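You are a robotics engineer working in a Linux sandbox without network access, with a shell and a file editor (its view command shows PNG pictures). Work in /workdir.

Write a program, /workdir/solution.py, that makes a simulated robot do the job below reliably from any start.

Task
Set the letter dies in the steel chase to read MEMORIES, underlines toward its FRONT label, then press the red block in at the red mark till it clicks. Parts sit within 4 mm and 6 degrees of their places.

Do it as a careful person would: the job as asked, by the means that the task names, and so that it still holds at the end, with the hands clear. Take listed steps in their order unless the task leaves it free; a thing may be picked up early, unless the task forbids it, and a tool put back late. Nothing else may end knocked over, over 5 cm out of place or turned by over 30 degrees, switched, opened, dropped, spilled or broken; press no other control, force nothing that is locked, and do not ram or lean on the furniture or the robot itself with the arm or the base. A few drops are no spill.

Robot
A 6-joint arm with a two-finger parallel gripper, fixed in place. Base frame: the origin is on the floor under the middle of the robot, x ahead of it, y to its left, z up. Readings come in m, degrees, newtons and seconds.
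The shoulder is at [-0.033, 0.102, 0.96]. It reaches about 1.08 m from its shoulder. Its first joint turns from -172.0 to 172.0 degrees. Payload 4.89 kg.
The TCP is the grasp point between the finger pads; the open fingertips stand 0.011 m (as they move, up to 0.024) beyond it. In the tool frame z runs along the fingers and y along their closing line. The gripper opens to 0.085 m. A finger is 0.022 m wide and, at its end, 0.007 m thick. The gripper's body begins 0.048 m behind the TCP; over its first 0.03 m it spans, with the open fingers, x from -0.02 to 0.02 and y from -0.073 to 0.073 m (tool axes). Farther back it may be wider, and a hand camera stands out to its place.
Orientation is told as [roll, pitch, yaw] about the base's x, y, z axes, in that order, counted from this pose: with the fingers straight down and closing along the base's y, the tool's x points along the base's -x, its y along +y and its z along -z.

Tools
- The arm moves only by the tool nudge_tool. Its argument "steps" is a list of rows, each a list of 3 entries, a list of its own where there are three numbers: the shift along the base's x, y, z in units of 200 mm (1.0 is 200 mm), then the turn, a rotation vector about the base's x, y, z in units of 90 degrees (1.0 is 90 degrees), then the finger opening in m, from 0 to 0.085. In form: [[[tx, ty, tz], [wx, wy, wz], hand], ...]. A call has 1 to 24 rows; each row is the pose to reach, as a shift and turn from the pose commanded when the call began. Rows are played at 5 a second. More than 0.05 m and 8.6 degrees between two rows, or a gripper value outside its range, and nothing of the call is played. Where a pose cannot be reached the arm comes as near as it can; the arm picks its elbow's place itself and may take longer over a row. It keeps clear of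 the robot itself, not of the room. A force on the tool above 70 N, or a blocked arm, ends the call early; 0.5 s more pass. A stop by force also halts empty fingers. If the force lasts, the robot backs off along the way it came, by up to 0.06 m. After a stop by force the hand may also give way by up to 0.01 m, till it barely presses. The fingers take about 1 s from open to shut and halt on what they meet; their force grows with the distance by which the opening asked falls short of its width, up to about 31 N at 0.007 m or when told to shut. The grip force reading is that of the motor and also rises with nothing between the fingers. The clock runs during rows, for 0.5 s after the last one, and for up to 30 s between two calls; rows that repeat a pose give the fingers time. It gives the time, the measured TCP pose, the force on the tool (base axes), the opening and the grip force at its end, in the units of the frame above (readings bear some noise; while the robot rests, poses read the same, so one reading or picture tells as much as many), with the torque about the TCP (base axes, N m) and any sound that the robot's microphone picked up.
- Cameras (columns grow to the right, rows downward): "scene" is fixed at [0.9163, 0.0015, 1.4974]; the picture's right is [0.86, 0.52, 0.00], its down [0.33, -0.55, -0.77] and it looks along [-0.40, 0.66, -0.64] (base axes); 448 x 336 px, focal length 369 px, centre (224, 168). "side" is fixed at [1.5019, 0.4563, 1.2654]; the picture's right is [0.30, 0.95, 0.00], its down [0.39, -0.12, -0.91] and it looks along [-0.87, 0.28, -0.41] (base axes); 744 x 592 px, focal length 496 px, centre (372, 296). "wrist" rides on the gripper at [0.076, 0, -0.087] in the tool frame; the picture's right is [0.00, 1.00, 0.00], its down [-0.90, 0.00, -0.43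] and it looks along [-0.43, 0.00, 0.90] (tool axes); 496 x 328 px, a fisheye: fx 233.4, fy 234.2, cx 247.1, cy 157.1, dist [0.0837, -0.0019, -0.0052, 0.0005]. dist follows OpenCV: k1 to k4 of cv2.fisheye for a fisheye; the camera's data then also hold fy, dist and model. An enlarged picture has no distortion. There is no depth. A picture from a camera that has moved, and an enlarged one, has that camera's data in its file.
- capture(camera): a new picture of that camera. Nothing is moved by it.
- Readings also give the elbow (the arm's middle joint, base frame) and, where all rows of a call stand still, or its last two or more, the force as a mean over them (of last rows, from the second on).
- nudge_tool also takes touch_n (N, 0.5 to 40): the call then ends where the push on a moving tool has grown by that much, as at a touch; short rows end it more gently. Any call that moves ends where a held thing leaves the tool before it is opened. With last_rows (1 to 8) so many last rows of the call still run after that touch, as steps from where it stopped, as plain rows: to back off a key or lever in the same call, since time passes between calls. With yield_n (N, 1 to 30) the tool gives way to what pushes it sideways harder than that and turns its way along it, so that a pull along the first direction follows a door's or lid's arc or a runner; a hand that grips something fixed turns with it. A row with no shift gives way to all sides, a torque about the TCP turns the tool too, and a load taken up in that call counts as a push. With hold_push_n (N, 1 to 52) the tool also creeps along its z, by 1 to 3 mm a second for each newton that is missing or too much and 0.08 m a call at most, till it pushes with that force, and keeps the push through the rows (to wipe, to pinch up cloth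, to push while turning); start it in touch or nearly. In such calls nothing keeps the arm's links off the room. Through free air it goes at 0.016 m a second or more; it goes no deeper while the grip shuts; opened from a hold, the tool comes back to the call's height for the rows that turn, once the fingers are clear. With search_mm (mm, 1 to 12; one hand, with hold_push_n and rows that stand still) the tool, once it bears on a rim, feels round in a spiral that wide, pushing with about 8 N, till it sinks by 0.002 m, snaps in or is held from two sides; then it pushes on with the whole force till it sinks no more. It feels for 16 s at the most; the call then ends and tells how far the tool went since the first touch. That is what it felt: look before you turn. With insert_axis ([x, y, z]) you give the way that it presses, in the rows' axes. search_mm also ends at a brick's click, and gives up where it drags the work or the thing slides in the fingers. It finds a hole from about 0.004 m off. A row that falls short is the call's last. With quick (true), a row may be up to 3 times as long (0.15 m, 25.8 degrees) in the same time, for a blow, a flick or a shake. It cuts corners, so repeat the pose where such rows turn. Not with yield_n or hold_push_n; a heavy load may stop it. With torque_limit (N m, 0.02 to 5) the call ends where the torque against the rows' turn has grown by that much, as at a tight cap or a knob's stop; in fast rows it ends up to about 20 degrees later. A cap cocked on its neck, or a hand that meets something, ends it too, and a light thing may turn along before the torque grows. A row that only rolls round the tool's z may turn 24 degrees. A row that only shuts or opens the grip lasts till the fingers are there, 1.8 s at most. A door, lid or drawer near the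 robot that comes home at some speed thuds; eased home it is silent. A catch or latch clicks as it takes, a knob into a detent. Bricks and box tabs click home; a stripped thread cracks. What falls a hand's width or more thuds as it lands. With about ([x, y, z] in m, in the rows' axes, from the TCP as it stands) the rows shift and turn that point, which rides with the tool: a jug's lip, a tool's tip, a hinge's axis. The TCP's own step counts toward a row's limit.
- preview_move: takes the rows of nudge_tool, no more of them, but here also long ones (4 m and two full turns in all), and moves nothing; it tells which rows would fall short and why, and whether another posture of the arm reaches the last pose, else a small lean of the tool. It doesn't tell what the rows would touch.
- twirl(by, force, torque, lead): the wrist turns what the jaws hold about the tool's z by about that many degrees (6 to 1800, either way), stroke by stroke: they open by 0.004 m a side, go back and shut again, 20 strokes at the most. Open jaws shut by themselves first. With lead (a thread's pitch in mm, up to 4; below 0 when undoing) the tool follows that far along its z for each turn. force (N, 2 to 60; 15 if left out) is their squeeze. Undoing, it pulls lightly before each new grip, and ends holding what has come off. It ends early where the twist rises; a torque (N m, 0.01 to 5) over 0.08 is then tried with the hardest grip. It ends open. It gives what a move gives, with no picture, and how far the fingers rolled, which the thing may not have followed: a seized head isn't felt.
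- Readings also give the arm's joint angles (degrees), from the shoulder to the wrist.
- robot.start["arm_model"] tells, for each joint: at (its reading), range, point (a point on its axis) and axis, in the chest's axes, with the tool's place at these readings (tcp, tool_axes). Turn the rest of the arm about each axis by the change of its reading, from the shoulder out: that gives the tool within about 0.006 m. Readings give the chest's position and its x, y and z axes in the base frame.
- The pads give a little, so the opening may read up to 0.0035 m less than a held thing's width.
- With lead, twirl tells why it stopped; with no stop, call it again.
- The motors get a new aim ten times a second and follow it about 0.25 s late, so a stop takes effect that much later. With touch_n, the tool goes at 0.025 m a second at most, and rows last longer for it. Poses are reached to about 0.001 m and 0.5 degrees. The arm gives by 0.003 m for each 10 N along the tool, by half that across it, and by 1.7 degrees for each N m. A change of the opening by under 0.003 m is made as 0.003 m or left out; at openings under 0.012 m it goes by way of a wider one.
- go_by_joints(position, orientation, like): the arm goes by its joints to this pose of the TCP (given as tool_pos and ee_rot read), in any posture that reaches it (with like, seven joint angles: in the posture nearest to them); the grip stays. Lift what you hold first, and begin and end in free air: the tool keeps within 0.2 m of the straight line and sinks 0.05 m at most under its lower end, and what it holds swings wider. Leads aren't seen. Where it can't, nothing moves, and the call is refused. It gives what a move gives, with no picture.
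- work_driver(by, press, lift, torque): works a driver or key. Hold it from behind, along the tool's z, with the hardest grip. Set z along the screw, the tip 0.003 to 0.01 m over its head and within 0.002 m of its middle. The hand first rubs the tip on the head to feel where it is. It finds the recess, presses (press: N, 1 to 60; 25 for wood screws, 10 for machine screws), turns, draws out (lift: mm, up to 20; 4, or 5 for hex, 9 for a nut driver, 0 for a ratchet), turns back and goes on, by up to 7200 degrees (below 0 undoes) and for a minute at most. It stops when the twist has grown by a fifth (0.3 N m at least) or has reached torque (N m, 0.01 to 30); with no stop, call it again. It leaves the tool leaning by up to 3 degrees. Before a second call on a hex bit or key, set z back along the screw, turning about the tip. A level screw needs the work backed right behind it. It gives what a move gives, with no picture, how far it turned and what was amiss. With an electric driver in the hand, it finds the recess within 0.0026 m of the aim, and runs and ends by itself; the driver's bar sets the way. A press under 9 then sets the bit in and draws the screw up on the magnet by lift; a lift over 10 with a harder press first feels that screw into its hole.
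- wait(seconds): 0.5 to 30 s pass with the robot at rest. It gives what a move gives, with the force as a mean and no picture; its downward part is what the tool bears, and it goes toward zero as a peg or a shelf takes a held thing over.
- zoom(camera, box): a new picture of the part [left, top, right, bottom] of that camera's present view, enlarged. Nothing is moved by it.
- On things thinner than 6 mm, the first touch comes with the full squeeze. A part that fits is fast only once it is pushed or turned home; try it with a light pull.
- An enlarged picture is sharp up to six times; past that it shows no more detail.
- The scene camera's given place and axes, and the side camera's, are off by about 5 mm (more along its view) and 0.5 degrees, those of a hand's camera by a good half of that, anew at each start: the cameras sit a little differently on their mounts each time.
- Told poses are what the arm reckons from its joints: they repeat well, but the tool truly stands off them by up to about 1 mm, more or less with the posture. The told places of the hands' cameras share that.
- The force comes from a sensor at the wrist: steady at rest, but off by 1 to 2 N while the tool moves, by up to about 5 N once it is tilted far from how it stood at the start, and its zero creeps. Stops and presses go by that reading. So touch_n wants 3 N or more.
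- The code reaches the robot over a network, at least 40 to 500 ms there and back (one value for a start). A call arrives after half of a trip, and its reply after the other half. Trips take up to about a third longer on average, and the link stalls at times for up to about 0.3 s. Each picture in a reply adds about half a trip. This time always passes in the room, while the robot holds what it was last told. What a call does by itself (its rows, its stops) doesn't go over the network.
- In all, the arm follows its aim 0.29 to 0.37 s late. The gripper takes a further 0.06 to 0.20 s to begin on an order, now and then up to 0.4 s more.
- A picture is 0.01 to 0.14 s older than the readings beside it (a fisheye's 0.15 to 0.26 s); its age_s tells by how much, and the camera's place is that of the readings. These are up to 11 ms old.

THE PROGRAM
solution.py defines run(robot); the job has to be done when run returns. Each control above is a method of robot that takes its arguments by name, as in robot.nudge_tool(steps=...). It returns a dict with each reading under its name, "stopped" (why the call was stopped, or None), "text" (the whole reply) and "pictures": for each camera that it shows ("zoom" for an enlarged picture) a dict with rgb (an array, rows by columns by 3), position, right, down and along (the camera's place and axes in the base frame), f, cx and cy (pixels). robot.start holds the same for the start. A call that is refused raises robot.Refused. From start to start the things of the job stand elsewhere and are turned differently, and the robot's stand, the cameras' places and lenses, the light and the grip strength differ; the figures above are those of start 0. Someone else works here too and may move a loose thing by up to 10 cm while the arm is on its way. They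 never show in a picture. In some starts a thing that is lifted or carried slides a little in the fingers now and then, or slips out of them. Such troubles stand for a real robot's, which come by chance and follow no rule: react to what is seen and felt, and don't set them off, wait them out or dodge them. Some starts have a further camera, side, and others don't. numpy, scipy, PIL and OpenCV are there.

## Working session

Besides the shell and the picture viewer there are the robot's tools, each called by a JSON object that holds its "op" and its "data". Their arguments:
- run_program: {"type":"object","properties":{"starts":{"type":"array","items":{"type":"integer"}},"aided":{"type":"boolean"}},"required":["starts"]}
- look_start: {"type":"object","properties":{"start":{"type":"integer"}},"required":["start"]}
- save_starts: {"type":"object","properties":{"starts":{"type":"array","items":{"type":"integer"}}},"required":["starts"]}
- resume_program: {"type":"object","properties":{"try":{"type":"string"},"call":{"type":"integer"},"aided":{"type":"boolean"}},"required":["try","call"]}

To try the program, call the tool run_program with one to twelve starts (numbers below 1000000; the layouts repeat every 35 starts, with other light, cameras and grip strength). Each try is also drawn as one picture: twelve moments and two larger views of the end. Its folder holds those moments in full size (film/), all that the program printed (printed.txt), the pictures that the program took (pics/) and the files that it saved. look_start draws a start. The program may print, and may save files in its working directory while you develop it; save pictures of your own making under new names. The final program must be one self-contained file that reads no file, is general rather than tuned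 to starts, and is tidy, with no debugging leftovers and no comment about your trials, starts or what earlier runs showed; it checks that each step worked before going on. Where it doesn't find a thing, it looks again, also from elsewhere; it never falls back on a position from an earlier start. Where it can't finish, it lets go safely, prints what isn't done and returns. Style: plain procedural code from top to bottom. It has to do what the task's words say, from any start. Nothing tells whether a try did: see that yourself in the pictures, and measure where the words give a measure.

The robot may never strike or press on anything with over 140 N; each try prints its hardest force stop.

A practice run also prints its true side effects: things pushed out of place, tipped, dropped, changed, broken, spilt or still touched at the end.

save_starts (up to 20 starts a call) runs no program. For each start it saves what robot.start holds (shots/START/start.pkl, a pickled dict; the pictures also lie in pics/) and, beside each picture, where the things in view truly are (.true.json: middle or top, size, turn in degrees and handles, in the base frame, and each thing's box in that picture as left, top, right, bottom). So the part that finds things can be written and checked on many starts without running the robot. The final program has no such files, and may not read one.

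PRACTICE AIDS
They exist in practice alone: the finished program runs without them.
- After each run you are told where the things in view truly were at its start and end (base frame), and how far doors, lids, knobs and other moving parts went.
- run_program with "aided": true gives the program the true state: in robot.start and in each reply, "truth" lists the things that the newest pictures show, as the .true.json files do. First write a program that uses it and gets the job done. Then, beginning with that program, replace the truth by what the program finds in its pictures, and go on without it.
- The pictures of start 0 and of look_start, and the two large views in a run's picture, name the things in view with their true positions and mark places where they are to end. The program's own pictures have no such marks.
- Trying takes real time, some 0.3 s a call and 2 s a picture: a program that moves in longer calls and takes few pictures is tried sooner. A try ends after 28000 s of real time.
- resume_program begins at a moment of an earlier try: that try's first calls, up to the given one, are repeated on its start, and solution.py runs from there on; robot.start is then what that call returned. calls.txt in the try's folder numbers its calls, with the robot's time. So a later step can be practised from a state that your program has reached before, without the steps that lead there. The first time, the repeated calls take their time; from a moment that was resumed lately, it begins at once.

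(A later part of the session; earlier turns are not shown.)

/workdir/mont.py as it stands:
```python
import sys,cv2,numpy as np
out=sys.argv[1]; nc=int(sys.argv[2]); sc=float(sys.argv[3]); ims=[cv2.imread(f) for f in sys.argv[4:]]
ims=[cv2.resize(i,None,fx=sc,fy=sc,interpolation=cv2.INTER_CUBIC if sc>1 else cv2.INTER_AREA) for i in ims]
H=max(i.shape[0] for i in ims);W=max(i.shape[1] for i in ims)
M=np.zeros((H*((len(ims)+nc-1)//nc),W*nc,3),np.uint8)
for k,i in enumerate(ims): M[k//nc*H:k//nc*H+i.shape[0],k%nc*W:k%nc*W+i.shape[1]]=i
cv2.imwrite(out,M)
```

```bash
cd /workdir && head -150 runs/008_start0/printed.txt | cut -c1-260; grep TEXT runs/008_start0/printed.txt | cut -d' ' -f6- | sort | uniq -c | sort -rn | head -20 | cut -c1-300
```

```text
[1 0.0s] spot_chase 0.87 [678.8, 561.9, 765.3] [0.0, 0.0, -36.0] cpu 1.0
[1 0.0s] chase_in [676.8, 569.5, 755.6] [0.0, 0.0, -36.9] met 0.75 cpu 1.4
[3 4.5s] spot_chase 0.84 [672.4, 571.2, 761.4] [0.0, 0.0, -37.5] cpu 0.9
[3 4.5s] chase_in [670.8, 570.0, 763.2] [0.0, 0.0, -36.8] met 0.81 cpu 1.4
[5 9.7s] spot_chase 0.78 [673.0, 566.0, 786.5] [0.0, 0.0, -37.5] cpu 0.7
[5 9.7s] chase_in [670.3, 567.3, 763.8] [0.0, 0.0, -36.8] met 0.95 cpu 1.3
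[7 14.3s] spot_chase 0.89 [670.3, 568.5, 764.2] [0.0, 0.0, -37.5] cpu 0.9
[7 14.3s] chase_in [669.8, 568.6, 763.6] [0.0, 0.0, -36.7] met 0.86 cpu 1.4
[9 19.1s] spot_chase 0.89 [673.1, 572.0, 764.9] [0.0, 0.0, -37.5] cpu 0.7
[9 19.1s] chase_in [673.0, 571.3, 763.8] [0.0, 0.0, -36.8] met 0.81 cpu 1.2
[11 23.6s] spot_chase 0.94 [674.0, 569.7, 763.9] [0.0, 0.0, -36.0] cpu 1.1
[11 23.6s] chase_in [674.9, 570.1, 763.7] [0.0, 0.0, -36.8] met 0.82 cpu 1.7
[11 23.6s] fit_mount [-3.2, -2.2, 2.9] [-0.1, 0.1, -0.0] [672.7, 568.6, 760.3] [0.0, 0.0, -36.7] 0.98 cpu 0.1
[13 29.7s] fit_edges None met 0.93 [672.8, 568.4, 760.3] [0.0, 0.0, -36.7] cpu 0.0
[13 29.7s] check_row [] row 0 cpu 0.4
[17 32.8s] survey [('R', [601.0, 492.0], -63), ('O', [644.0, 423.0], 131), ('E', [510.0, 527.0], 143), ('M', [479.0, 496.0], -54), ('S', [529.0, 690.0], -19), ('I', [742.0, 386.0], -119), ('M', [707.0, 433.0], 34), ('E', [746.0, 469.0], -47), ('red block', [83
[17 32.8s] choose_grip M [707.3, 433.4, 773.3] [0.0, 0.0, 33.8] -> grip [4.5, 0.0, 24.2] [0.0, -0.0, 0.0] w22.0 o34.0 goal [-63.1, 0.0, 21.0] [0.0, 0.0, 0.0] cpu 0.1
[19 39.1s] choose_grip M [707.1, 433.3, 773.3] [0.0, 0.0, 33.5] -> grip [4.5, 0.0, 24.2] [0.0, -0.0, 0.0] w22.0 o34.0 goal [-63.1, 0.0, 21.0] [0.0, 0.0, 0.0] cpu 0.1
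[21 44.2s] play {'touch_n': 5} stop=False tool [109.3, -83.6, 37.2] [0.2, 0.1, 70.0] F [0.3, -1.1, -0.5] cpu 0.0
[24 49.3s] fit_edges M met 0.55 [625.6, 603.9, 819.2] [-0.2, -1.9, -36.7] cpu 0.0
[24 49.3s] measure_held True [-4.5, -0.0, -24.4] [-0.0, 0.0, 0.0] cpu 0.1
[24 49.3s] fit_edges None met 0.79 [672.8, 568.7, 760.3] [0.0, 0.0, -36.6] cpu 0.0
[25 52.3s] play {'touch_n': 5} stop=False tool [-59.5, 0.1, 58.2] [-0.2, -0.1, 0.0] F [-0.3, -1.0, -1.2] part [-64.0, -0.0, 33.8] [-0.2, -0.1, 0.0] cpu 0.0
[26 55.5s] play {'touch_n': 9} stop=True tool [-58.0, -0.4, 45.4] [0.5, 0.1, 0.0] F [-0.2, -0.6, 0.5] part [-62.5, -0.2, 21.0] [0.5, 0.1, 0.0] cpu 0.0
[27 58.0s] play {'touch_n': 5} stop=True tool [-61.2, -0.3, 45.5] [0.5, 0.1, 0.0] F [1.1, -0.4, 0.4] part [-65.7, -0.1, 21.1] [0.5, 0.1, 0.0] cpu 0.0
[32 65.5s] fit_edges None met 0.94 [672.6, 568.4, 760.3] [0.0, 0.0, -36.7] cpu 0.0
[32 65.5s] check_row [('M', '[-65.1, -0.6, 21.0] [0.0, 0.0, 0.1]')] row 1 cpu 0.4
[32 65.5s] choose_grip E [746.1, 469.2, 773.3] [0.0, 0.0, -47.5] -> grip [4.5, 0.0, 24.2] [0.0, -0.0, 0.0] w22.0 o34.0 goal [-46.9, 0.0, 21.0] [0.0, 0.0, -0.0] cpu 0.1
[34 70.2s] choose_grip E [746.3, 469.3, 773.3] [0.0, 0.0, -47.4] -> grip [4.5, 0.0, 24.2] [0.0, -0.0, 0.0] w22.0 o34.0 goal [-46.9, 0.0, 21.0] [0.0, 0.0, -0.0] cpu 0.1
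[36 75.3s] play {'touch_n': 5} stop=False tool [122.2, -35.5, 36.9] [-0.1, -0.0, -10.7] F [0.1, -0.6, 0.2] cpu 0.0
[39 79.6s] fit_edges E met 0.68 [635.2, 596.0, 822.9] [0.1, 1.4, -36.6] cpu 0.0
[39 79.6s] measure_held True [-3.6, 0.0, -24.1] [0.0, 0.0, 0.0] cpu 0.1
[39 79.6s] fit_edges None met 0.80 [673.4, 568.1, 760.3] [0.0, 0.0, -36.6] cpu 0.0
[40 82.6s] play {'touch_n': 5} stop=False tool [-43.8, -0.4, 58.3] [0.1, -0.0, 0.0] F [0.5, -0.3, -1.2] part [-47.4, -0.3, 34.2] [0.1, 0.0, 0.0] cpu 0.0
[41 85.9s] play {'touch_n': 9} stop=True tool [-42.6, 0.2, 44.9] [0.1, -0.0, 0.0] F [0.1, -0.8, 0.0] part [-46.2, 0.3, 20.8] [0.1, 0.0, 0.0] cpu 0.0
[42 88.3s] play {'touch_n': 5} stop=True tool [-46.2, -0.0, 45.3] [0.1, 0.0, -0.1] F [1.4, -0.2, -0.5] part [-49.8, 0.0, 21.2] [0.1, 0.0, -0.1] cpu 0.0
[47 95.8s] fit_edges None met 0.94 [672.4, 568.4, 760.3] [0.0, 0.0, -36.7] cpu 0.0
[47 95.8s] check_row [('M', '[-65.1, -0.6, 21.0] [0.0, 0.0, 0.3]'), ('E', '[-49.1, -0.4, 21.0] [0.0, 0.0, 0.9]')] row 2 cpu 0.5
[47 95.8s] choose_grip M [479.1, 496.2, 773.3] [0.0, 0.0, -54.3] -> grip [4.5, 0.0, 26.2] [0.0, -0.0, 0.0] w22.0 o34.0 goal [-30.9, 0.0, 21.0] [0.0, 0.0, 0.0] cpu 0.1
[49 100.8s] choose_grip M [479.5, 496.6, 773.3] [0.0, 0.0, -54.4] -> grip [4.5, 0.0, 26.2] [0.0, -0.0, 0.0] w22.0 o34.0 goal [-30.9, 0.0, 21.0] [0.0, 0.0, 0.0] cpu 0.1
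[51 105.8s] play {'touch_n': 5} stop=False tool [-107.8, -174.2, 39.1] [-0.0, -0.0, -17.4] F [0.6, -0.9, -0.2] cpu 0.0
[54 110.0s] fit_edges M met 0.68 [647.7, 586.7, 823.1] [-0.1, 1.3, -36.9] cpu 0.0
[54 110.0s] measure_held True [-4.5, -0.3, -26.3] [-0.0, 0.0, 0.0] cpu 0.1
[54 110.0s] fit_edges None met 0.85 [673.0, 568.4, 760.3] [0.0, 0.0, -36.7] cpu 0.0
[55 113.0s] play {'touch_n': 5} stop=False tool [-26.7, -0.0, 60.4] [0.1, 0.3, 0.2] F [0.4, -0.1, -0.4] part [-31.3, -0.3, 34.1] [0.1, 0.3, 0.2] cpu 0.0
[56 116.1s] play {'touch_n': 9} stop=True tool [-26.3, 0.3, 47.5] [-0.1, -0.2, -0.3] F [-0.2, -0.1, -0.1] part [-30.7, -0.0, 21.2] [-0.1, -0.2, -0.3] cpu 0.0
[57 118.4s] play {'touch_n': 5} stop=True tool [-29.5, 0.5, 47.6] [-0.1, -0.2, -0.2] F [1.6, -0.8, -0.2] part [-33.9, 0.2, 21.3] [-0.1, -0.2, -0.2] cpu 0.0
[62 126.2s] fit_edges None met 0.95 [672.6, 568.6, 760.3] [0.0, 0.0, -36.7] cpu 0.0
[62 126.2s] check_row [('E', '[-49.2, -0.4, 21.0] [0.0, 0.0, 0.9]'), ('M', '[-33.1, -0.1, 21.0] [0.0, 0.0, -0.3]')] row 3 cpu 0.4
[62 126.2s] choose_grip O [643.3, 423.3, 773.3] [0.0, 0.0, 130.4] -> grip [4.5, 0.0, 24.2] [0.0, -0.0, 0.0] w22.0 o34.0 goal [-14.9, 0.0, 21.0] [0.0, 0.0, 0.0] cpu 0.1
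[64 130.3s] choose_grip O [643.7, 423.6, 773.3] [0.0, 0.0, 130.4] -> grip [4.5, 0.0, 24.2] [0.0, -0.0, 0.0] w22.0 o34.0 goal [-14.9, 0.0, 21.0] [0.0, 0.0, 0.0] cpu 0.1
[66 135.3s] play {'touch_n': 5} stop=False tool [58.9, -132.1, 36.8] [-0.1, -0.1, 167.3] F [0.2, -0.9, 0.1] cpu 0.0
[70 144.0s] fit_edges O met 0.67 [660.4, 577.1, 823.1] [0.0, 1.3, -36.9] cpu 0.0
[70 144.0s] measure_held True [-4.5, -0.4, -23.9] [-0.0, 0.0, -0.0] cpu 0.1
[70 144.0s] fit_edges None met 0.90 [672.8, 568.1, 760.3] [0.0, 0.0, -36.7] cpu 0.0
[71 147.1s] play {'touch_n': 5} stop=False tool [-10.6, 0.0, 57.9] [0.0, -0.2, -0.2] F [-0.2, -0.4, -0.9] part [-15.1, -0.4, 34.0] [0.0, -0.2, -0.2] cpu 0.0
[72 150.3s] play {'touch_n': 9} stop=True tool [-10.1, 0.6, 44.6] [0.2, 0.3, 0.3] F [0.2, -0.4, 0.2] part [-14.7, 0.3, 20.7] [0.2, 0.3, 0.3] cpu 0.0
[73 152.5s] play {'touch_n': 5} stop=True tool [-12.9, 0.8, 44.8] [0.2, 0.2, 0.2] F [1.5, -0.3, -0.3] part [-17.5, 0.5, 20.9] [0.2, 0.2, 0.2] cpu 0.0
[78 160.6s] fit_edges None met 0.95 [672.3, 568.5, 760.3] [0.0, 0.0, -36.7] cpu 0.0
[78 160.6s] check_row [('M', '[-33.1, -0.1, 21.0] [0.0, 0.0, 0.1]'), ('O', '[-17.1, 0.2, 21.0] [0.0, 0.0, -0.2]')] row 4 cpu 0.5
[78 160.6s] choose_grip R [601.0, 492.1, 773.3] [0.0, 0.0, -62.6] -> grip [4.5, 0.0, 24.2] [0.0, -0.0, 0.0] w22.0 o34.0 goal [1.1, 0.0, 21.0] [0.0, 0.0, -0.0] cpu 0.1
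[80 165.8s] choose_grip R [601.3, 491.9, 773.3] [0.0, 0.0, -62.5] -> grip [4.5, 0.0, 24.2] [0.0, -0.0, 0.0] w22.0 o34.0 goal [1.1, 0.0, 21.0] [0.0, 0.0, -0.0] cpu 0.1
[82 171.4s] play {'touch_n': 5} stop=False tool [-7.2, -105.8, 36.7] [-0.1, 0.2, -25.9] F [0.2, -0.4, -0.4] cpu 0.0
[85 175.5s] fit_edges R met 0.67 [674.2, 566.9, 821.9] [-0.1, 2.8, -36.9] cpu 0.0
[85 175.5s] measure_held True [-3.9, -0.4, -23.9] [0.0, 0.0, 0.0] cpu 0.1
[85 175.5s] fit_edges None met 0.93 [673.0, 568.1, 760.3] [0.0, 0.0, -36.7] cpu 0.0
[86 178.6s] play {'touch_n': 5} stop=False tool [5.4, 0.2, 58.4] [0.3, -0.2, 0.2] F [-0.6, -1.0, -0.9] part [1.6, -0.1, 34.5] [0.3, -0.2, 0.2] cpu 0.0
[87 181.9s] play {'touch_n': 9} stop=True tool [4.4, 0.9, 44.7] [-0.1, -0.0, -0.3] F [0.1, -0.2, 1.2] part [0.4, 0.5, 20.8] [-0.1, -0.0, -0.3] cpu 0.0
[88 184.0s] play {'touch_n': 5} stop=True tool [2.3, 0.1, 44.8] [-0.1, -0.1, -0.2] F [1.2, -0.5, 0.2] part [-1.6, -0.3, 20.9] [-0.1, -0.1, -0.2] cpu 0.0
[93 191.5s] fit_edges None met 0.94 [672.6, 568.4, 760.3] [0.0, 0.0, -36.7] cpu 0.0
[93 191.5s] check_row [('O', '[-17.1, 0.2, 21.0] [0.0, 0.0, -0.3]'), ('R', '[-1.0, -0.2, 21.0] [0.0, 0.0, -0.2]')] row 5 cpu 0.5
[93 191.5s] choose_grip I [742.3, 385.9, 773.3] [0.0, 0.0, -119.2] -> grip [4.5, 0.0, 24.2] [0.0, 0.0, 180.0] w22.0 o34.0 goal [17.2, -0.0, 21.0] [0.0, 0.0, 0.0] cpu 0.1
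[95 195.1s] choose_grip I [742.4, 385.9, 773.3] [0.0, 0.0, -119.2] -> grip [4.5, 0.0, 24.2] [0.0, 0.0, 180.0] w22.0 o34.0 goal [17.2, -0.0, 21.0] [0.0, 0.0, 0.0] cpu 0.1
[97 200.1s] play {'touch_n': 5} stop=False tool [165.1, -108.6, 37.2] [-0.1, 0.6, 97.1] F [-0.5, -0.6, 1.2] cpu 0.0
[100 205.6s] fit_edges I met 0.81 [685.5, 558.2, 822.7] [0.2, -0.0, -36.7] cpu 0.0
[100 205.6s] measure_held True [4.1, 0.3, -24.4] [0.0, 0.0, 180.0] cpu 0.1
[100 205.6s] fit_edges None met 0.95 [672.1, 568.8, 760.3] [0.0, 0.0, -36.8] cpu 0.0
[101 208.6s] play {'touch_n': 5} stop=False tool [21.6, 0.1, 58.2] [0.0, 0.1, -179.9] F [-0.7, -0.9, -1.1] part [17.6, -0.2, 33.8] [0.0, -0.1, 0.1] cpu 0.0
[102 211.8s] play {'touch_n': 9} stop=True tool [21.6, 0.3, 45.2] [0.0, 0.1, -179.9] F [-0.2, -0.9, 0.3] part [17.6, -0.0, 20.8] [0.0, -0.1, 0.1] cpu 0.0
[103 213.8s] play {'touch_n': 5} stop=True tool [20.1, 0.3, 45.3] [0.0, 0.2, -179.9] F [1.6, -0.8, 0.3] part [16.1, -0.0, 20.9] [0.0, -0.2, 0.1] cpu 0.0
[108 221.3s] fit_edges None met 0.95 [672.3, 568.5, 760.3] [0.0, 0.0, -36.7] cpu 0.0
[108 221.3s] check_row [('R', '[-1.1, -0.3, 21.0] [0.0, 0.0, -0.0]'), ('I', '[15.0, -0.4, 21.0] [0.0, 0.0, 0.4]')] row 6 cpu 0.5
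[108 221.3s] choose_grip E [510.9, 527.4, 773.3] [0.0, 0.0, 142.6] -> grip [4.5, 0.0, 24.2] [0.0, -0.0, 0.0] w22.0 o34.0 goal [33.2, 0.0, 21.0] [0.0, 0.0, -0.0] cpu 0.1
[110 226.1s] choose_grip E [511.0, 527.0, 773.3] [0.0, 0.0, 142.6] -> grip [4.5, 0.0, 24.2] [0.0, -0.0, 0.0] w22.0 o34.0 goal [33.2, 0.0, 21.0] [0.0, 0.0, -0.0] cpu 0.1
[112 231.0s] play {'touch_n': 5} stop=False tool [-108.2, -129.1, 37.3] [0.0, 0.1, 179.3] F [-0.6, -0.4, 0.5] cpu 0.0
[116 239.9s] fit_edges E met 0.62 [696.5, 549.6, 828.9] [0.2, 0.5, -36.4] cpu 0.0
[116 239.9s] measure_held True [-6.7, -1.1, -18.4] [-0.0, 0.5, 0.0] cpu 0.1
[116 239.9s] fit_edges None met 0.92 [672.4, 568.6, 760.3] [0.0, 0.0, -36.7] cpu 0.0
Looking again, as the E has shifted too far in the fingers.
[119 243.8s] fit_edges E met 0.78 [627.1, 504.3, 798.5] [0.2, 0.2, -30.4] cpu 0.0
[119 243.8s] measure_held True [-4.1, -0.1, -24.0] [0.0, 0.8, -0.0] cpu 0.1
[120 248.0s] play {'touch_n': 5} stop=True tool [4.5, -79.6, 37.5] [-0.1, -1.0, 6.8] F [-0.1, -0.5, 0.8] part [0.8, -80.1, 13.5] [-0.1, -0.2, 6.8] cpu 0.0
[125 255.3s] fit_edges None met 0.88 [672.6, 568.7, 760.3] [0.0, 0.0, -36.7] cpu 0.0
[125 255.3s] check_row [('R', '[-1.1, -0.3, 21.0] [0.0, 0.0, 0.1]'), ('I', '[15.0, -0.4, 21.0] [0.0, 0.0, 0.2]')] row 6 cpu 0.4
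[129 258.1s] survey [('E', [625.0, 503.0], -30), ('I', [684.0, 559.0], -37), ('E', [633.0, 598.0], -36), ('M', [620.0, 607.0], -37), ('O', [658.0, 579.0], -37), ('M', [645.0, 588.0], -37), ('R', [671.0, 569.0], -37), ('S', [529.0, 690.0], -19), ('red block', [
[129 258.1s] choose_grip E [625.2, 503.3, 773.3] [0.0, 0.0, -29.6] -> grip [4.5, 0.0, 24.2] [0.0, -0.0, 0.0] w22.0 o34.0 goal [32.8, 0.0, 21.0] [0.0, 0.0, -0.0] cpu 0.1
[131 266.1s] choose_grip E [625.7, 503.5, 773.3] [0.0, 0.0, -29.8] -> grip [4.5, 0.0, 24.2] [0.0, -0.0, 0.0] w22.0 o34.0 goal [32.8, 0.0, 21.0] [0.0, 0.0, -0.0] cpu 0.1
[133 271.2s] play {'touch_n': 5} stop=False tool [5.9, -78.7, 37.3] [-0.1, -0.0, 7.0] F [-0.1, -0.8, -0.3] cpu 0.0
[136 275.3s] fit_edges E met 0.73 [698.3, 548.6, 823.0] [0.0, 0.8, -36.9] cpu 0.0
[136 275.3s] measure_held True [-4.9, -0.2, -24.5] [-0.0, 0.0, -0.0] cpu 0.1
[136 275.3s] fit_edges None met 0.94 [672.5, 568.6, 760.3] [0.0, 0.0, -36.7] cpu 0.0
[137 278.3s] play {'touch_n': 5} stop=False tool [37.4, 0.3, 58.8] [0.1, 0.3, -0.2] F [0.9, -1.1, -0.3] part [32.4, 0.2, 34.3] [0.1, 0.3, -0.2] cpu 0.0
[138 281.5s] play {'touch_n': 9} stop=True tool [38.1, 0.5, 45.5] [-0.1, -0.2, 0.3] F [-0.1, -0.6, 1.2] part [33.3, 0.2, 21.0] [-0.1, -0.2, 0.3] cpu 0.0
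[139 283.6s] play {'touch_n': 5} stop=True tool [35.7, -0.1, 45.4] [-0.1, -0.2, 0.2] F [1.0, -0.9, -0.5] part [30.9, -0.3, 20.9] [-0.1, -0.2, 0.2] cpu 0.0
[144 291.9s] fit_edges None met 0.94 [672.4, 568.4, 760.3] [0.0, 0.0, -36.7] cpu 0.0
[144 291.9s] check_row [('I', '[15.0, -0.4, 21.0] [0.0, 0.0, 0.4]'), ('E', '[31.1, -0.4, 21.0] [0.0, 0.0, 1.5]')] row 7 cpu 0.5
[144 291.9s] choose_grip S [529.3, 690.3, 773.3] [0.0, 0.0, -18.8] -> grip [4.5, 0.0, 24.2] [0.0, 0.0, 180.0] w22.0 o34.0 goal [49.3, 0.0, 21.0] [0.0, 0.0, -0.0] cpu 0.1
[146 297.0s] choose_grip S [530.5, 690.3, 773.3] [0.0, 0.0, -18.9] -> grip [4.5, 0.0, 24.2] [0.0, 0.0, 180.0] w22.0 o34.0 goal [49.3, 0.0, 21.0] [0.0, 0.0, -0.0] cpu 0.1
[148 302.0s] play {'touch_n': 5} stop=False tool [-182.5, 14.4, 37.6] [-0.3, 0.1, -162.6] F [-0.2, -1.8, 0.3] cpu 0.0
[151 306.8s] fit_edges S met 0.86 [711.7, 539.1, 822.1] [0.0, -1.1, -36.8] cpu 0.0
[151 306.8s] measure_held True [5.0, 0.1, -24.6] [0.0, 0.0, 180.0] cpu 0.1
[151 306.8s] fit_edges None met 0.89 [672.4, 568.7, 760.3] [0.0, 0.0, -36.7] cpu 0.0
[152 309.8s] play {'touch_n': 5} stop=False tool [53.0, -0.4, 58.8] [0.0, -0.2, -180.0] F [0.1, -0.7, -0.3] part [47.9, -0.5, 34.2] [0.0, 0.2, 0.0] cpu 0.0
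[153 313.2s] play {'touch_n': 9} stop=True tool [55.0, 0.5, 45.8] [0.1, 0.2, -180.0] F [-0.7, -0.8, 0.2] part [50.1, 0.3, 21.2] [-0.1, -0.2, 0.0] cpu 0.0
[154 315.6s] play {'touch_n': 5} stop=True tool [51.6, 0.3, 45.9] [0.2, 0.2, -180.0] F [1.7, -0.6, -0.1] part [46.7, 0.1, 21.3] [-0.2, -0.2, 0.0] cpu 0.0
[159 323.7s] fit_edges None met 0.95 [672.4, 568.6, 760.3] [0.0, 0.0, -36.7] cpu 0.0
[159 323.7s] check_row [('E', '[31.0, -0.4, 21.0] [0.0, 0.0, 1.3]'), ('S', '[47.2, -0.2, 21.0] [0.0, 0.0, 0.1]')] row 8 cpu 0.5
[165 332.8s] fit_solid red block n=3 0.83 [829.2, 436.9, 773.3] [0.0, 0.0, 140.2] cpu 0.2
[165 332.8s] choose_grip red block [829.2, 436.9, 773.3] [0.0, 0.0, 140.2] -> grip [4.5, 0.0, 24.2] [0.0, 0.0, 180.0] w22.0 o34.0 goal [64.3, 0.0, 21.0] [0.0, 0.0, 180.0] cpu 0.3
[167 338.6s] play {'touch_n': 5} stop=False tool [199.9, -11.7, 37.4] [0.2, 0.2, -3.1] F [0.3, -1.1, 0.1] cpu 0.0
[170 342.7s] fit_edges red block met 0.77 [723.2, 530.1, 822.4] [0.1, -0.0, 143.3] cpu 0.0
[170 342.7s] fit_edges red block met 0.59 [723.1, 530.4, 822.6] [0.1, -0.2, 143.3] cpu 0.0
[170 342.7s] measure_held True [3.8, -0.4, -24.6] [0.0, 0.0, 180.0] cpu 0.0
[170 342.7s] fit_edges None met 0.82 [671.9, 568.5, 760.3] [0.0, 0.0, -36.7] cpu 0.0
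[171 345.6s] play {'touch_n': 5} stop=False tool [60.2, 0.6, 59.2] [-0.2, -0.2, -0.0] F [0.3, -1.4, 1.1] part [64.1, 0.1, 34.6] [0.2, 0.2, 180.0] cpu 0.0
[172 347.8s] play {'touch_n': 9} stop=True tool [60.2, 0.6, 57.9] [0.4, -0.0, -0.0] F [0.8, -1.5, 2.3] part [64.1, 0.4, 33.3] [-0.4, 0.0, 180.0] cpu 0.0
[174 349.7s] fit_edges red block met 0.77 [724.0, 528.9, 823.1] [0.0, 0.1, 143.3] cpu 0.0
[174 349.7s] fit_edges red block met 0.70 [724.0, 529.0, 823.1] [0.0, -0.2, 143.3] cpu 0.0
[174 349.7s] measure_held True [4.3, -0.5, -24.6] [0.0, 0.0, 180.0] cpu 0.0
[174 349.7s] fit_edges None met 0.84 [672.7, 568.4, 760.3] [0.0, 0.0, -36.7] cpu 0.0
[175 352.7s] play {'touch_n': 5} stop=False tool [59.8, 0.6, 58.5] [-0.2, -0.3, 0.0] F [0.1, -0.6, -0.4] part [64.3, 0.1, 33.9] [0.2, 0.3, -180.0] cpu 0.0
[176 354.5s] play {'touch_n': 9} stop=True tool [60.1, 0.6, 58.1] [-0.0, 0.2, 0.0] F [0.6, -1.0, 1.2] part [64.4, 0.1, 33.5] [0.0, -0.2, -180.0] cpu 0.0
[178 356.5s] fit_edges red block met 0.79 [724.0, 530.1, 822.6] [0.0, 0.1, 143.3] cpu 0.0
[178 356.5s] fit_edges red block met 0.73 [724.1, 530.2, 822.5] [0.0, -0.2, 143.3] cpu 0.0
[178 356.5s] measure_held True [4.2, -0.2, -24.6] [0.0, 0.0, -180.0] cpu 0.0
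[178 356.5s] fit_edges None met 0.83 [672.4, 568.8, 760.3] [0.0, 0.0, -36.7] cpu 0.0
[179 359.4s] play {'touch_n': 5} stop=False tool [59.6, -0.3, 58.6] [-0.2, -0.3, 0.0] F [0.5, -1.1, 0.0] part [64.0, -0.6, 34.0] [0.2, 0.3, -180.0] cpu 0.0
[180 361.5s] play {'touch_n': 9} stop=True tool [59.9, -0.2, 57.7] [0.7, 0.2, 0.1] F [-0.5, -1.4, 1.1] part [64.0, -0.1, 33.1] [-0.7, -0.2, -179.9] cpu 0.0
[182 363.4s] fit_edges red block met 0.78 [723.5, 529.7, 822.5] [0.4, 0.2, 143.3] cpu 0.0
[182 363.4s] fit_edges red block met 0.74 [723.3, 529.8, 822.8] [0.4, -0.1, 143.3] cpu 0.0
[182 363.4s] measure_held True [4.2, -0.5, -24.6] [0.0, 0.0, -180.0] cpu 0.0
[182 363.4s] fit_edges None met 0.83 [672.3, 568.5, 760.3] [0.0, 0.0, -36.6] cpu 0.0
[183 366.4s] play {'touch_n': 5} stop=False tool [60.4, 1.0, 58.6] [-0.0, -0.1, -0.1] F [-0.5, -0.7, 0.1] part [64.6, 0.5, 34.0] [0.0, 0.1, 179.9] cpu 0.0
[184 368.3s] play {'touch_n': 9} stop=True tool [60.5, 1.0, 58.2] [-0.0, -0.1, -0.1] F [-0.2, -1.0, 1.0] part [64.7, 0.6, 33.6] [0.0, 0.1, 179.9] cpu 0.0
[186 370.2s] fit_edges red block met 0.76 [722.9, 530.7, 822.5] [0.0, 0.5, 143.3] cpu 0.0
[186 370.2s] fit_edges red block met 0.74 [722.9, 530.8, 822.5] [0.0, 0.1, 143.3] cpu 0.0
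[186 370.2s] measure_held True [4.0, -0.2, -24.6] [0.0, 0.0, -180.0] cpu 0.0
[186 370.2s] fit_edges None met 0.83 [672.3, 568.8, 760.3] [0.0, 0.0, -36.7] cpu 0.0
[187 373.2s] play {'touch_n': 5} stop=False tool [61.4, -0.4, 59.0] [-0.0, -0.1, -0.0] F [-0.3, -1.5, -0.2] part [65.4, -0.6, 34.4] [0.0, 0.1, 180.0] cpu 0.0
[188 375.2s] play {'touch_n': 9} stop=True tool [60.2, -0.5, 58.4] [-0.0, -0.1, -0.0] F [-0.2, -1.0, 2.0] part [64.2, -0.7, 33.8] [0.0, 0.1, 180.0] cpu 0.0
      1 heard: snap
```

View /workdir/runs/008_start0/film.png

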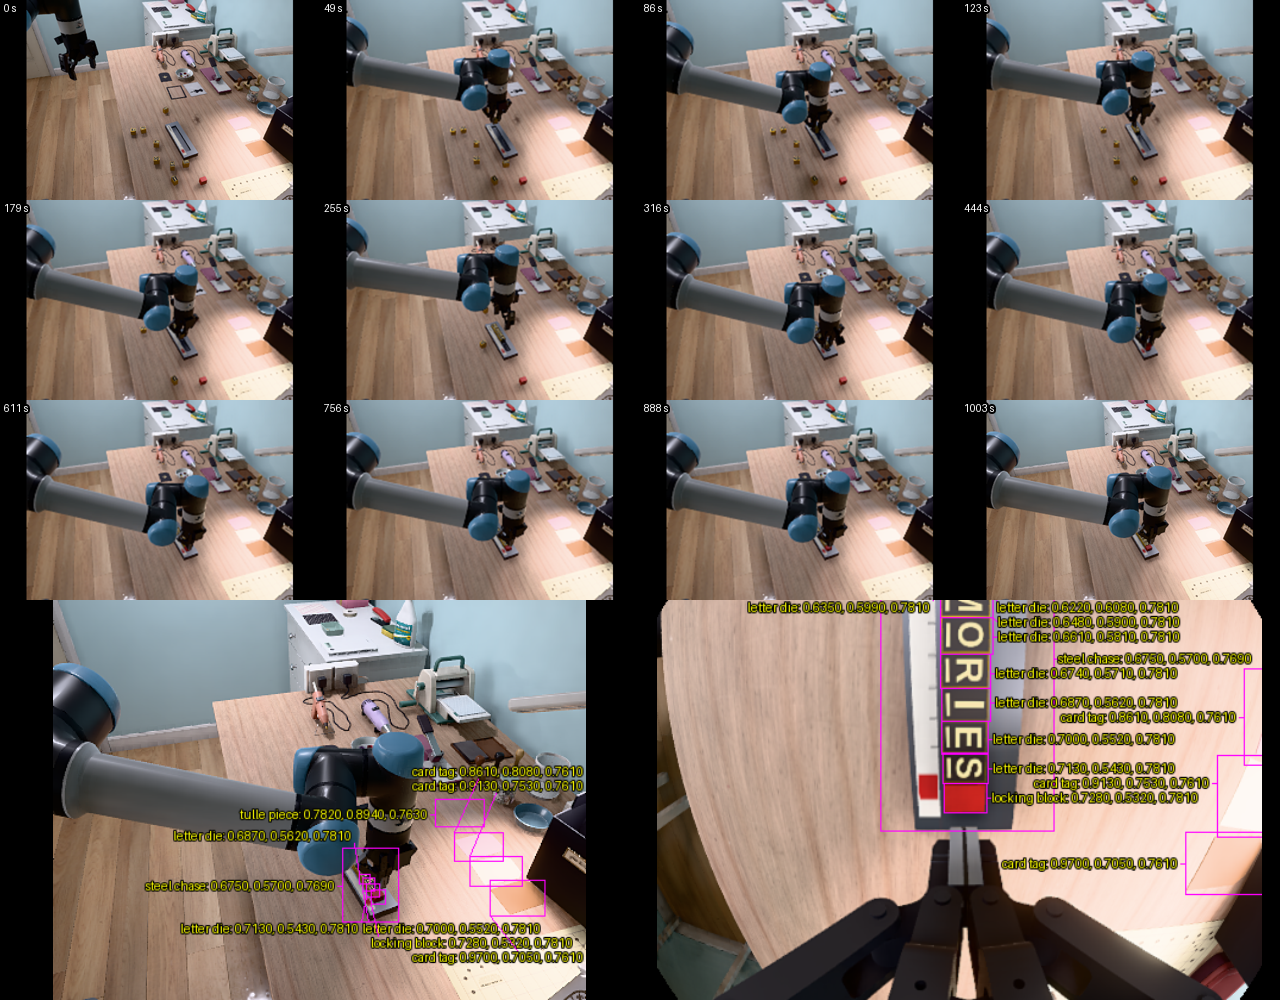

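```bash
cd /workdir; sed -n 151,215p runs/008_start0/printed.txt | grep -v fit_edges | cut -c1-220; ls runs/008_start0/pics | grep png | head -70 | tr '\n' ' '; sed -n '114,118p;170,172p' runs/008_start0/calls.txt | cut -c1-200
```

```text
[190 377.1s] measure_held True [4.2, -0.5, -24.6] [0.0, 0.0, -180.0] cpu 0.0
[191 380.1s] play {'touch_n': 5} stop=False tool [59.8, 1.9, 58.6] [0.2, 0.3, 0.0] F [-0.5, -1.1, 1.2] part [63.9, 1.5, 34.0] [-0.2, -0.3, -180.0] cpu 0.0
[192 382.0s] play {'touch_n': 9} stop=True tool [59.9, 1.9, 58.5] [-0.0, -0.1, 0.0] F [-1.0, -1.7, 0.9] part [64.1, 1.4, 33.9] [0.0, 0.1, -180.0] cpu 0.0
Looking again, as the red block doesn't go into the slot.
[197 391.9s] measure_held False [4.2, -0.5, -24.6] [0.0, 0.0, -180.0] cpu 0.0
[198 396.6s] play {'touch_n': 5} stop=True tool [4.0, -80.8, 37.6] [0.0, -0.4, 171.9] F [0.5, -0.4, -0.1] part [-0.2, -79.7, 13.0] [0.0, 0.4, -8.1] cpu 0.0
[203 404.2s] check_row [('E', '[31.0, -0.5, 21.0] [0.0, 0.0, 1.2]'), ('S', '[47.4, -0.0, 21.0] [0.0, 0.0, 0.8]')] row 8 cpu 0.5
[205 407.2s] survey [('O', [659.0, 579.0], -37), ('I', [684.0, 560.0], -37), ('M', [646.0, 589.0], -37), ('S', [711.0, 541.0], -36), ('E', [633.0, 598.0], -36), ('M', [620.0, 607.0], -37), ('E', [697.0, 550.0], -36), ('R
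[211 416.7s] fit_solid red block n=3 0.95 [624.1, 504.3, 773.3] [0.0, 0.0, 135.4] cpu 0.3
[211 416.7s] choose_grip red block [624.1, 504.3, 773.3] [0.0, 0.0, 135.4] -> grip [4.5, 0.0, 24.2] [0.0, 0.0, 180.0] w22.0 o34.0 goal [64.2, -0.0, 21.0] [0.0, 0.0, 180.0] cpu 0.5
[213 423.2s] play {'touch_n': 5} stop=False tool [-5.4, -80.5, 36.3] [-0.1, -0.3, -8.0] F [-0.3, -1.2, 0.3] cpu 0.0
[216 427.3s] measure_held True [3.9, 0.0, -23.4] [0.0, 0.0, 180.0] cpu 0.0
[217 430.3s] play {'touch_n': 5} stop=False tool [59.6, 0.3, 57.7] [0.3, -0.1, -0.1] F [-0.9, -0.8, 1.8] part [63.6, 0.4, 34.3] [-0.3, 0.1, 179.9] cpu 0.0
[218 432.1s] play {'touch_n': 9} stop=True tool [59.8, 0.4, 57.5] [-0.2, 0.1, -0.1] F [-0.1, -1.0, 1.7] part [63.7, 0.4, 34.1] [0.2, -0.1, 179.9] cpu 0.0
[220 434.1s] measure_held True [4.4, 0.1, -23.4] [0.0, 0.0, 180.0] cpu 0.0
[221 437.0s] play {'touch_n': 5} stop=False tool [59.7, 0.1, 57.9] [0.3, -0.1, -0.1] F [-0.8, -0.9, 0.8] part [64.1, 0.3, 34.5] [-0.3, 0.1, 179.9] cpu 0.0
[222 438.8s] play {'touch_n': 9} stop=True tool [59.8, 0.3, 57.7] [-0.1, 0.1, -0.1] F [-1.0, -0.3, 0.9] part [64.1, 0.3, 34.3] [0.1, -0.1, 179.9] cpu 0.0
[224 440.8s] measure_held True [4.3, -0.4, -23.4] [0.0, 0.0, 180.0] cpu 0.0
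[225 443.8s] play {'touch_n': 5} stop=False tool [59.9, 0.1, 58.1] [-0.1, 0.1, -0.1] F [-0.8, -0.7, 0.2] part [64.1, -0.3, 34.7] [0.1, -0.1, 179.9] cpu 0.0
[226 445.7s] play {'touch_n': 9} stop=True tool [59.9, 0.1, 58.0] [0.2, -0.2, -0.1] F [-1.1, -1.8, 1.3] part [64.2, -0.2, 34.6] [-0.2, 0.2, 179.9] cpu 0.0
[228 447.7s] measure_held True [4.1, -0.3, -23.4] [0.0, 0.0, 180.0] cpu 0.0
[229 450.6s] play {'touch_n': 5} stop=False tool [60.0, 1.5, 58.5] [0.1, -0.2, -0.2] F [0.5, -0.5, 2.7] part [64.2, 1.2, 35.1] [-0.1, 0.2, 179.8] cpu 0.0
[230 452.5s] play {'touch_n': 9} stop=True tool [60.1, 1.2, 58.5] [0.3, 0.2, 0.4] F [0.1, -0.6, 2.1] part [64.2, 1.1, 35.1] [-0.3, -0.2, -179.6] cpu 0.0
[232 454.5s] measure_held True [4.2, -0.6, -23.4] [0.0, 0.0, 180.0] cpu 0.0
[233 457.4s] play {'touch_n': 5} stop=False tool [60.3, 0.2, 58.2] [-0.0, 0.4, -0.2] F [0.1, -0.6, 0.0] part [64.3, -0.4, 34.7] [0.0, -0.4, 179.8] cpu 0.0
[234 459.4s] play {'touch_n': 9} stop=True tool [60.0, -0.4, 57.9] [0.2, -0.1, -0.2] F [-0.4, -1.2, 2.0] part [64.2, -0.9, 34.5] [-0.2, 0.1, 179.8] cpu 0.0
[236 461.3s] measure_held True [4.3, -0.5, -23.4] [0.0, 0.0, 180.0] cpu 0.0
[237 464.3s] play {'touch_n': 5} stop=False tool [59.6, 1.0, 58.4] [0.3, -0.2, -0.2] F [-0.5, -0.6, 2.3] part [64.0, 0.6, 35.0] [-0.3, 0.2, 179.8] cpu 0.0
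[238 466.1s] play {'touch_n': 9} stop=True tool [59.7, 1.6, 58.3] [-0.2, -0.0, 0.3] F [-0.0, -0.3, 2.0] part [64.0, 1.1, 34.9] [0.2, 0.0, -179.7] cpu 0.0
Looking again, as the red block doesn't go into the slot.
[243 476.0s] measure_held False [4.3, -0.5, -23.4] [0.0, 0.0, 180.0] cpu 0.0
[244 480.7s] play {'touch_n': 5} stop=True tool [4.4, -80.4, 36.5] [0.0, -0.3, 171.7] F [-0.3, -0.7, 0.6] part [0.1, -79.3, 13.1] [-0.0, 0.3, -8.3] cpu 0.0
[249 488.3s] check_row [('E', '[31.1, -0.4, 21.0] [0.0, 0.0, 1.2]'), ('S', '[47.4, -0.2, 21.0] [0.0, 0.0, 0.2]')] row 8 cpu 0.5
[251 491.2s] survey [('O', [659.0, 579.0], -37), ('I', [684.0, 560.0], -37), ('M', [646.0, 589.0], -37), ('E', [633.0, 598.0], -36), ('M', [620.0, 607.0], -37), ('S', [710.0, 541.0], -36), ('E', [697.0, 550.0], -36), ('R
[257 500.8s] fit_solid red block n=3 0.95 [624.2, 504.6, 773.3] [0.0, 0.0, -44.8] cpu 0.3
[257 500.8s] choose_grip red block [624.2, 504.6, 773.3] [0.0, 0.0, -44.8] -> grip [4.5, 0.0, 24.2] [0.0, -0.0, 0.0] w22.0 o34.0 goal [64.1, -0.0, 21.0] [0.0, 0.0, -0.0] cpu 0.5
[259 507.3s] play {'touch_n': 5} stop=False tool [4.0, -80.7, 37.5] [0.2, 0.1, -8.1] F [-0.9, -0.5, 1.2] cpu 0.0
[262 511.4s] measure_held True [-4.7, -0.2, -24.2] [-0.0, 0.0, -0.0] cpu 0.0
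000_scene.png 000_side.png 000_wrist.png 001_zoom.png 003_zoom.png 006_zoom.png 008_zoom.png 011_zoom.png 013_zoom.png 016_zoom.png 018_zoom.png 019_zoom.png 021_zoom.png 023_zoom.png 030_zoom.png 040_zoom.png 043_zoom.png 050_zoom.png 060_zoom.png 063_zoom.png 070_zoom.png 080_zoom.png 083_zoom.png 090_zoom.png 100_zoom.png 102_zoom.png 108_zoom.png 118_zoom.png 120_zoom.png 126_zoom.png 135_zoom.png 138_zoom.png 145_zoom.png 148_zoom.png 155_zoom.png 157_zoom.png 158_zoom.png 159_zoom.png 161_zoom.png 167_zoom.png 176_zoom.png 178_zoom.png 184_zoom.png 193_zoom.png 195_zoom.png 197_zoom.png 200_zoom.png 205_zoom.png 209_zoom.png 214_zoom.png 218_zoom.png 222_zoom.png 227_zoom.png 234_zoom.png 241_zoom.png 243_zoom.png 245_zoom.png 247_zoom.png 249_zoom.png 255_zoom.png 259_zoom.png 263_zoom.png 268_zoom.png 272_zoom.png 276_zoom.png 284_zoom.png 290_zoom.png 292_zoom.png 295_zoom.png 297_zoom.png 114 237.6 s nudge_tool
115 239.9 s nudge_tool
116 240.3 s zoom
117 241.8 s nudge_tool
118 243.8 s nudge_tool
170 343.1 s zoom
171 345.6 s nudge_tool
172 347.8 s nudge_tool
```

```bash
cd /workdir && grep -n -B22 -A8 'heard' runs/008_start0/printed.txt | grep -v fit_edges | cut -c1-220; cd runs/008_start0/pics; python3 /workdir/mont.py /workdir/m.jpg 3 0.9 145_zoom.png 148_zoom.png 193_zoom.png 209_zoom.png 214_zoom.png 241_zoom.png
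```

```text
199-[236 461.3s] measure_held True [4.3, -0.5, -23.4] [0.0, 0.0, 180.0] cpu 0.0
201-[237 464.3s] play {'touch_n': 5} stop=False tool [59.6, 1.0, 58.4] [0.3, -0.2, -0.2] F [-0.5, -0.6, 2.3] part [64.0, 0.6, 35.0] [-0.3, 0.2, 179.8] cpu 0.0
202-[238 466.1s] play {'touch_n': 9} stop=True tool [59.7, 1.6, 58.3] [-0.2, -0.0, 0.3] F [-0.0, -0.3, 2.0] part [64.0, 1.1, 34.9] [0.2, 0.0, -179.7] cpu 0.0
203-Looking again, as the red block doesn't go into the slot.
205-[243 476.0s] measure_held False [4.3, -0.5, -23.4] [0.0, 0.0, 180.0] cpu 0.0
206-[244 480.7s] play {'touch_n': 5} stop=True tool [4.4, -80.4, 36.5] [0.0, -0.3, 171.7] F [-0.3, -0.7, 0.6] part [0.1, -79.3, 13.1] [-0.0, 0.3, -8.3] cpu 0.0
208-[249 488.3s] check_row [('E', '[31.1, -0.4, 21.0] [0.0, 0.0, 1.2]'), ('S', '[47.4, -0.2, 21.0] [0.0, 0.0, 0.2]')] row 8 cpu 0.5
209-[251 491.2s] survey [('O', [659.0, 579.0], -37), ('I', [684.0, 560.0], -37), ('M', [646.0, 589.0], -37), ('E', [633.0, 598.0], -36), ('M', [620.0, 607.0], -37), ('S', [710.0, 541.0], -36), ('E', [697.0, 550.0], -36),
210-[257 500.8s] fit_solid red block n=3 0.95 [624.2, 504.6, 773.3] [0.0, 0.0, -44.8] cpu 0.3
211-[257 500.8s] choose_grip red block [624.2, 504.6, 773.3] [0.0, 0.0, -44.8] -> grip [4.5, 0.0, 24.2] [0.0, -0.0, 0.0] w22.0 o34.0 goal [64.1, -0.0, 21.0] [0.0, 0.0, -0.0] cpu 0.5
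212-[259 507.3s] play {'touch_n': 5} stop=False tool [4.0, -80.7, 37.5] [0.2, 0.1, -8.1] F [-0.9, -0.5, 1.2] cpu 0.0
215-[262 511.4s] measure_held True [-4.7, -0.2, -24.2] [-0.0, 0.0, -0.0] cpu 0.0
217-[263 514.4s] play {'touch_n': 5} stop=False tool [68.5, 0.6, 57.7] [-0.1, -0.2, -0.1] F [0.1, -0.5, -0.2] part [63.9, 0.3, 33.5] [-0.1, -0.2, -0.1] cpu 0.0
218-[264 517.4s] play {'touch_n': 9} stop=True tool [69.4, 0.4, 46.5] [0.1, 0.3, 0.4] F [-0.4, -0.3, 0.5] part [64.6, 0.2, 22.3] [0.1, 0.3, 0.4] cpu 0.0
219-[269 527.5s] play {'touch_n': 6} stop=True tool [70.0, 0.8, 59.2] [-0.1, -0.2, -0.1] F [-0.4, -0.2, 0.8] cpu 0.0
220-[270 530.5s] play {'hold_push_n': 15} stop=False tool [70.2, 1.0, 58.9] [0.0, -0.1, -0.1] F [-1.8, -3.6, 16.4] cpu 0.0
221:   TEXT 271 heard: snap
222-[271 533.5s] play {'hold_push_n': 28} stop=False tool [70.4, 0.3, 57.9] [0.4, 0.0, -0.0] F [-2.2, -7.5, 28.0] cpu 0.0
223-[272 536.4s] play {'hold_push_n': 40} stop=False tool [70.5, 0.3, 57.8] [0.5, 0.0, -0.0] F [-3.2, -10.2, 40.3] cpu 0.0
224-[273 539.4s] play {'hold_push_n': 52} stop=False tool [70.5, 0.3, 57.7] [0.8, -0.0, -0.0] F [-3.8, -10.9, 52.1] cpu 0.0
225-Looking again, as the red block didn't click.
227-[277 546.5s] check_row [('S', '[47.3, -0.2, 21.0] [0.0, 0.0, -0.1]'), ('red block', '[66.7, -0.6, 27.1] [0.0, 0.0, 36.7]')] row 8 cpu 0.5
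228-[279 549.5s] survey [('M', [646.0, 589.0], -37), ('M', [620.0, 608.0], -37), ('O', [659.0, 579.0], -37), ('E', [633.0, 598.0], -36), ('E', [697.0, 550.0], -36), ('I', [684.0, 560.0], -37), ('S', [710.0, 541.0], -36),
229-[285 559.1s] fit_solid red block n=3 0.71 [725.0, 529.7, 784.0] [-6.4, 7.8, 140.5] cpu 0.6
```

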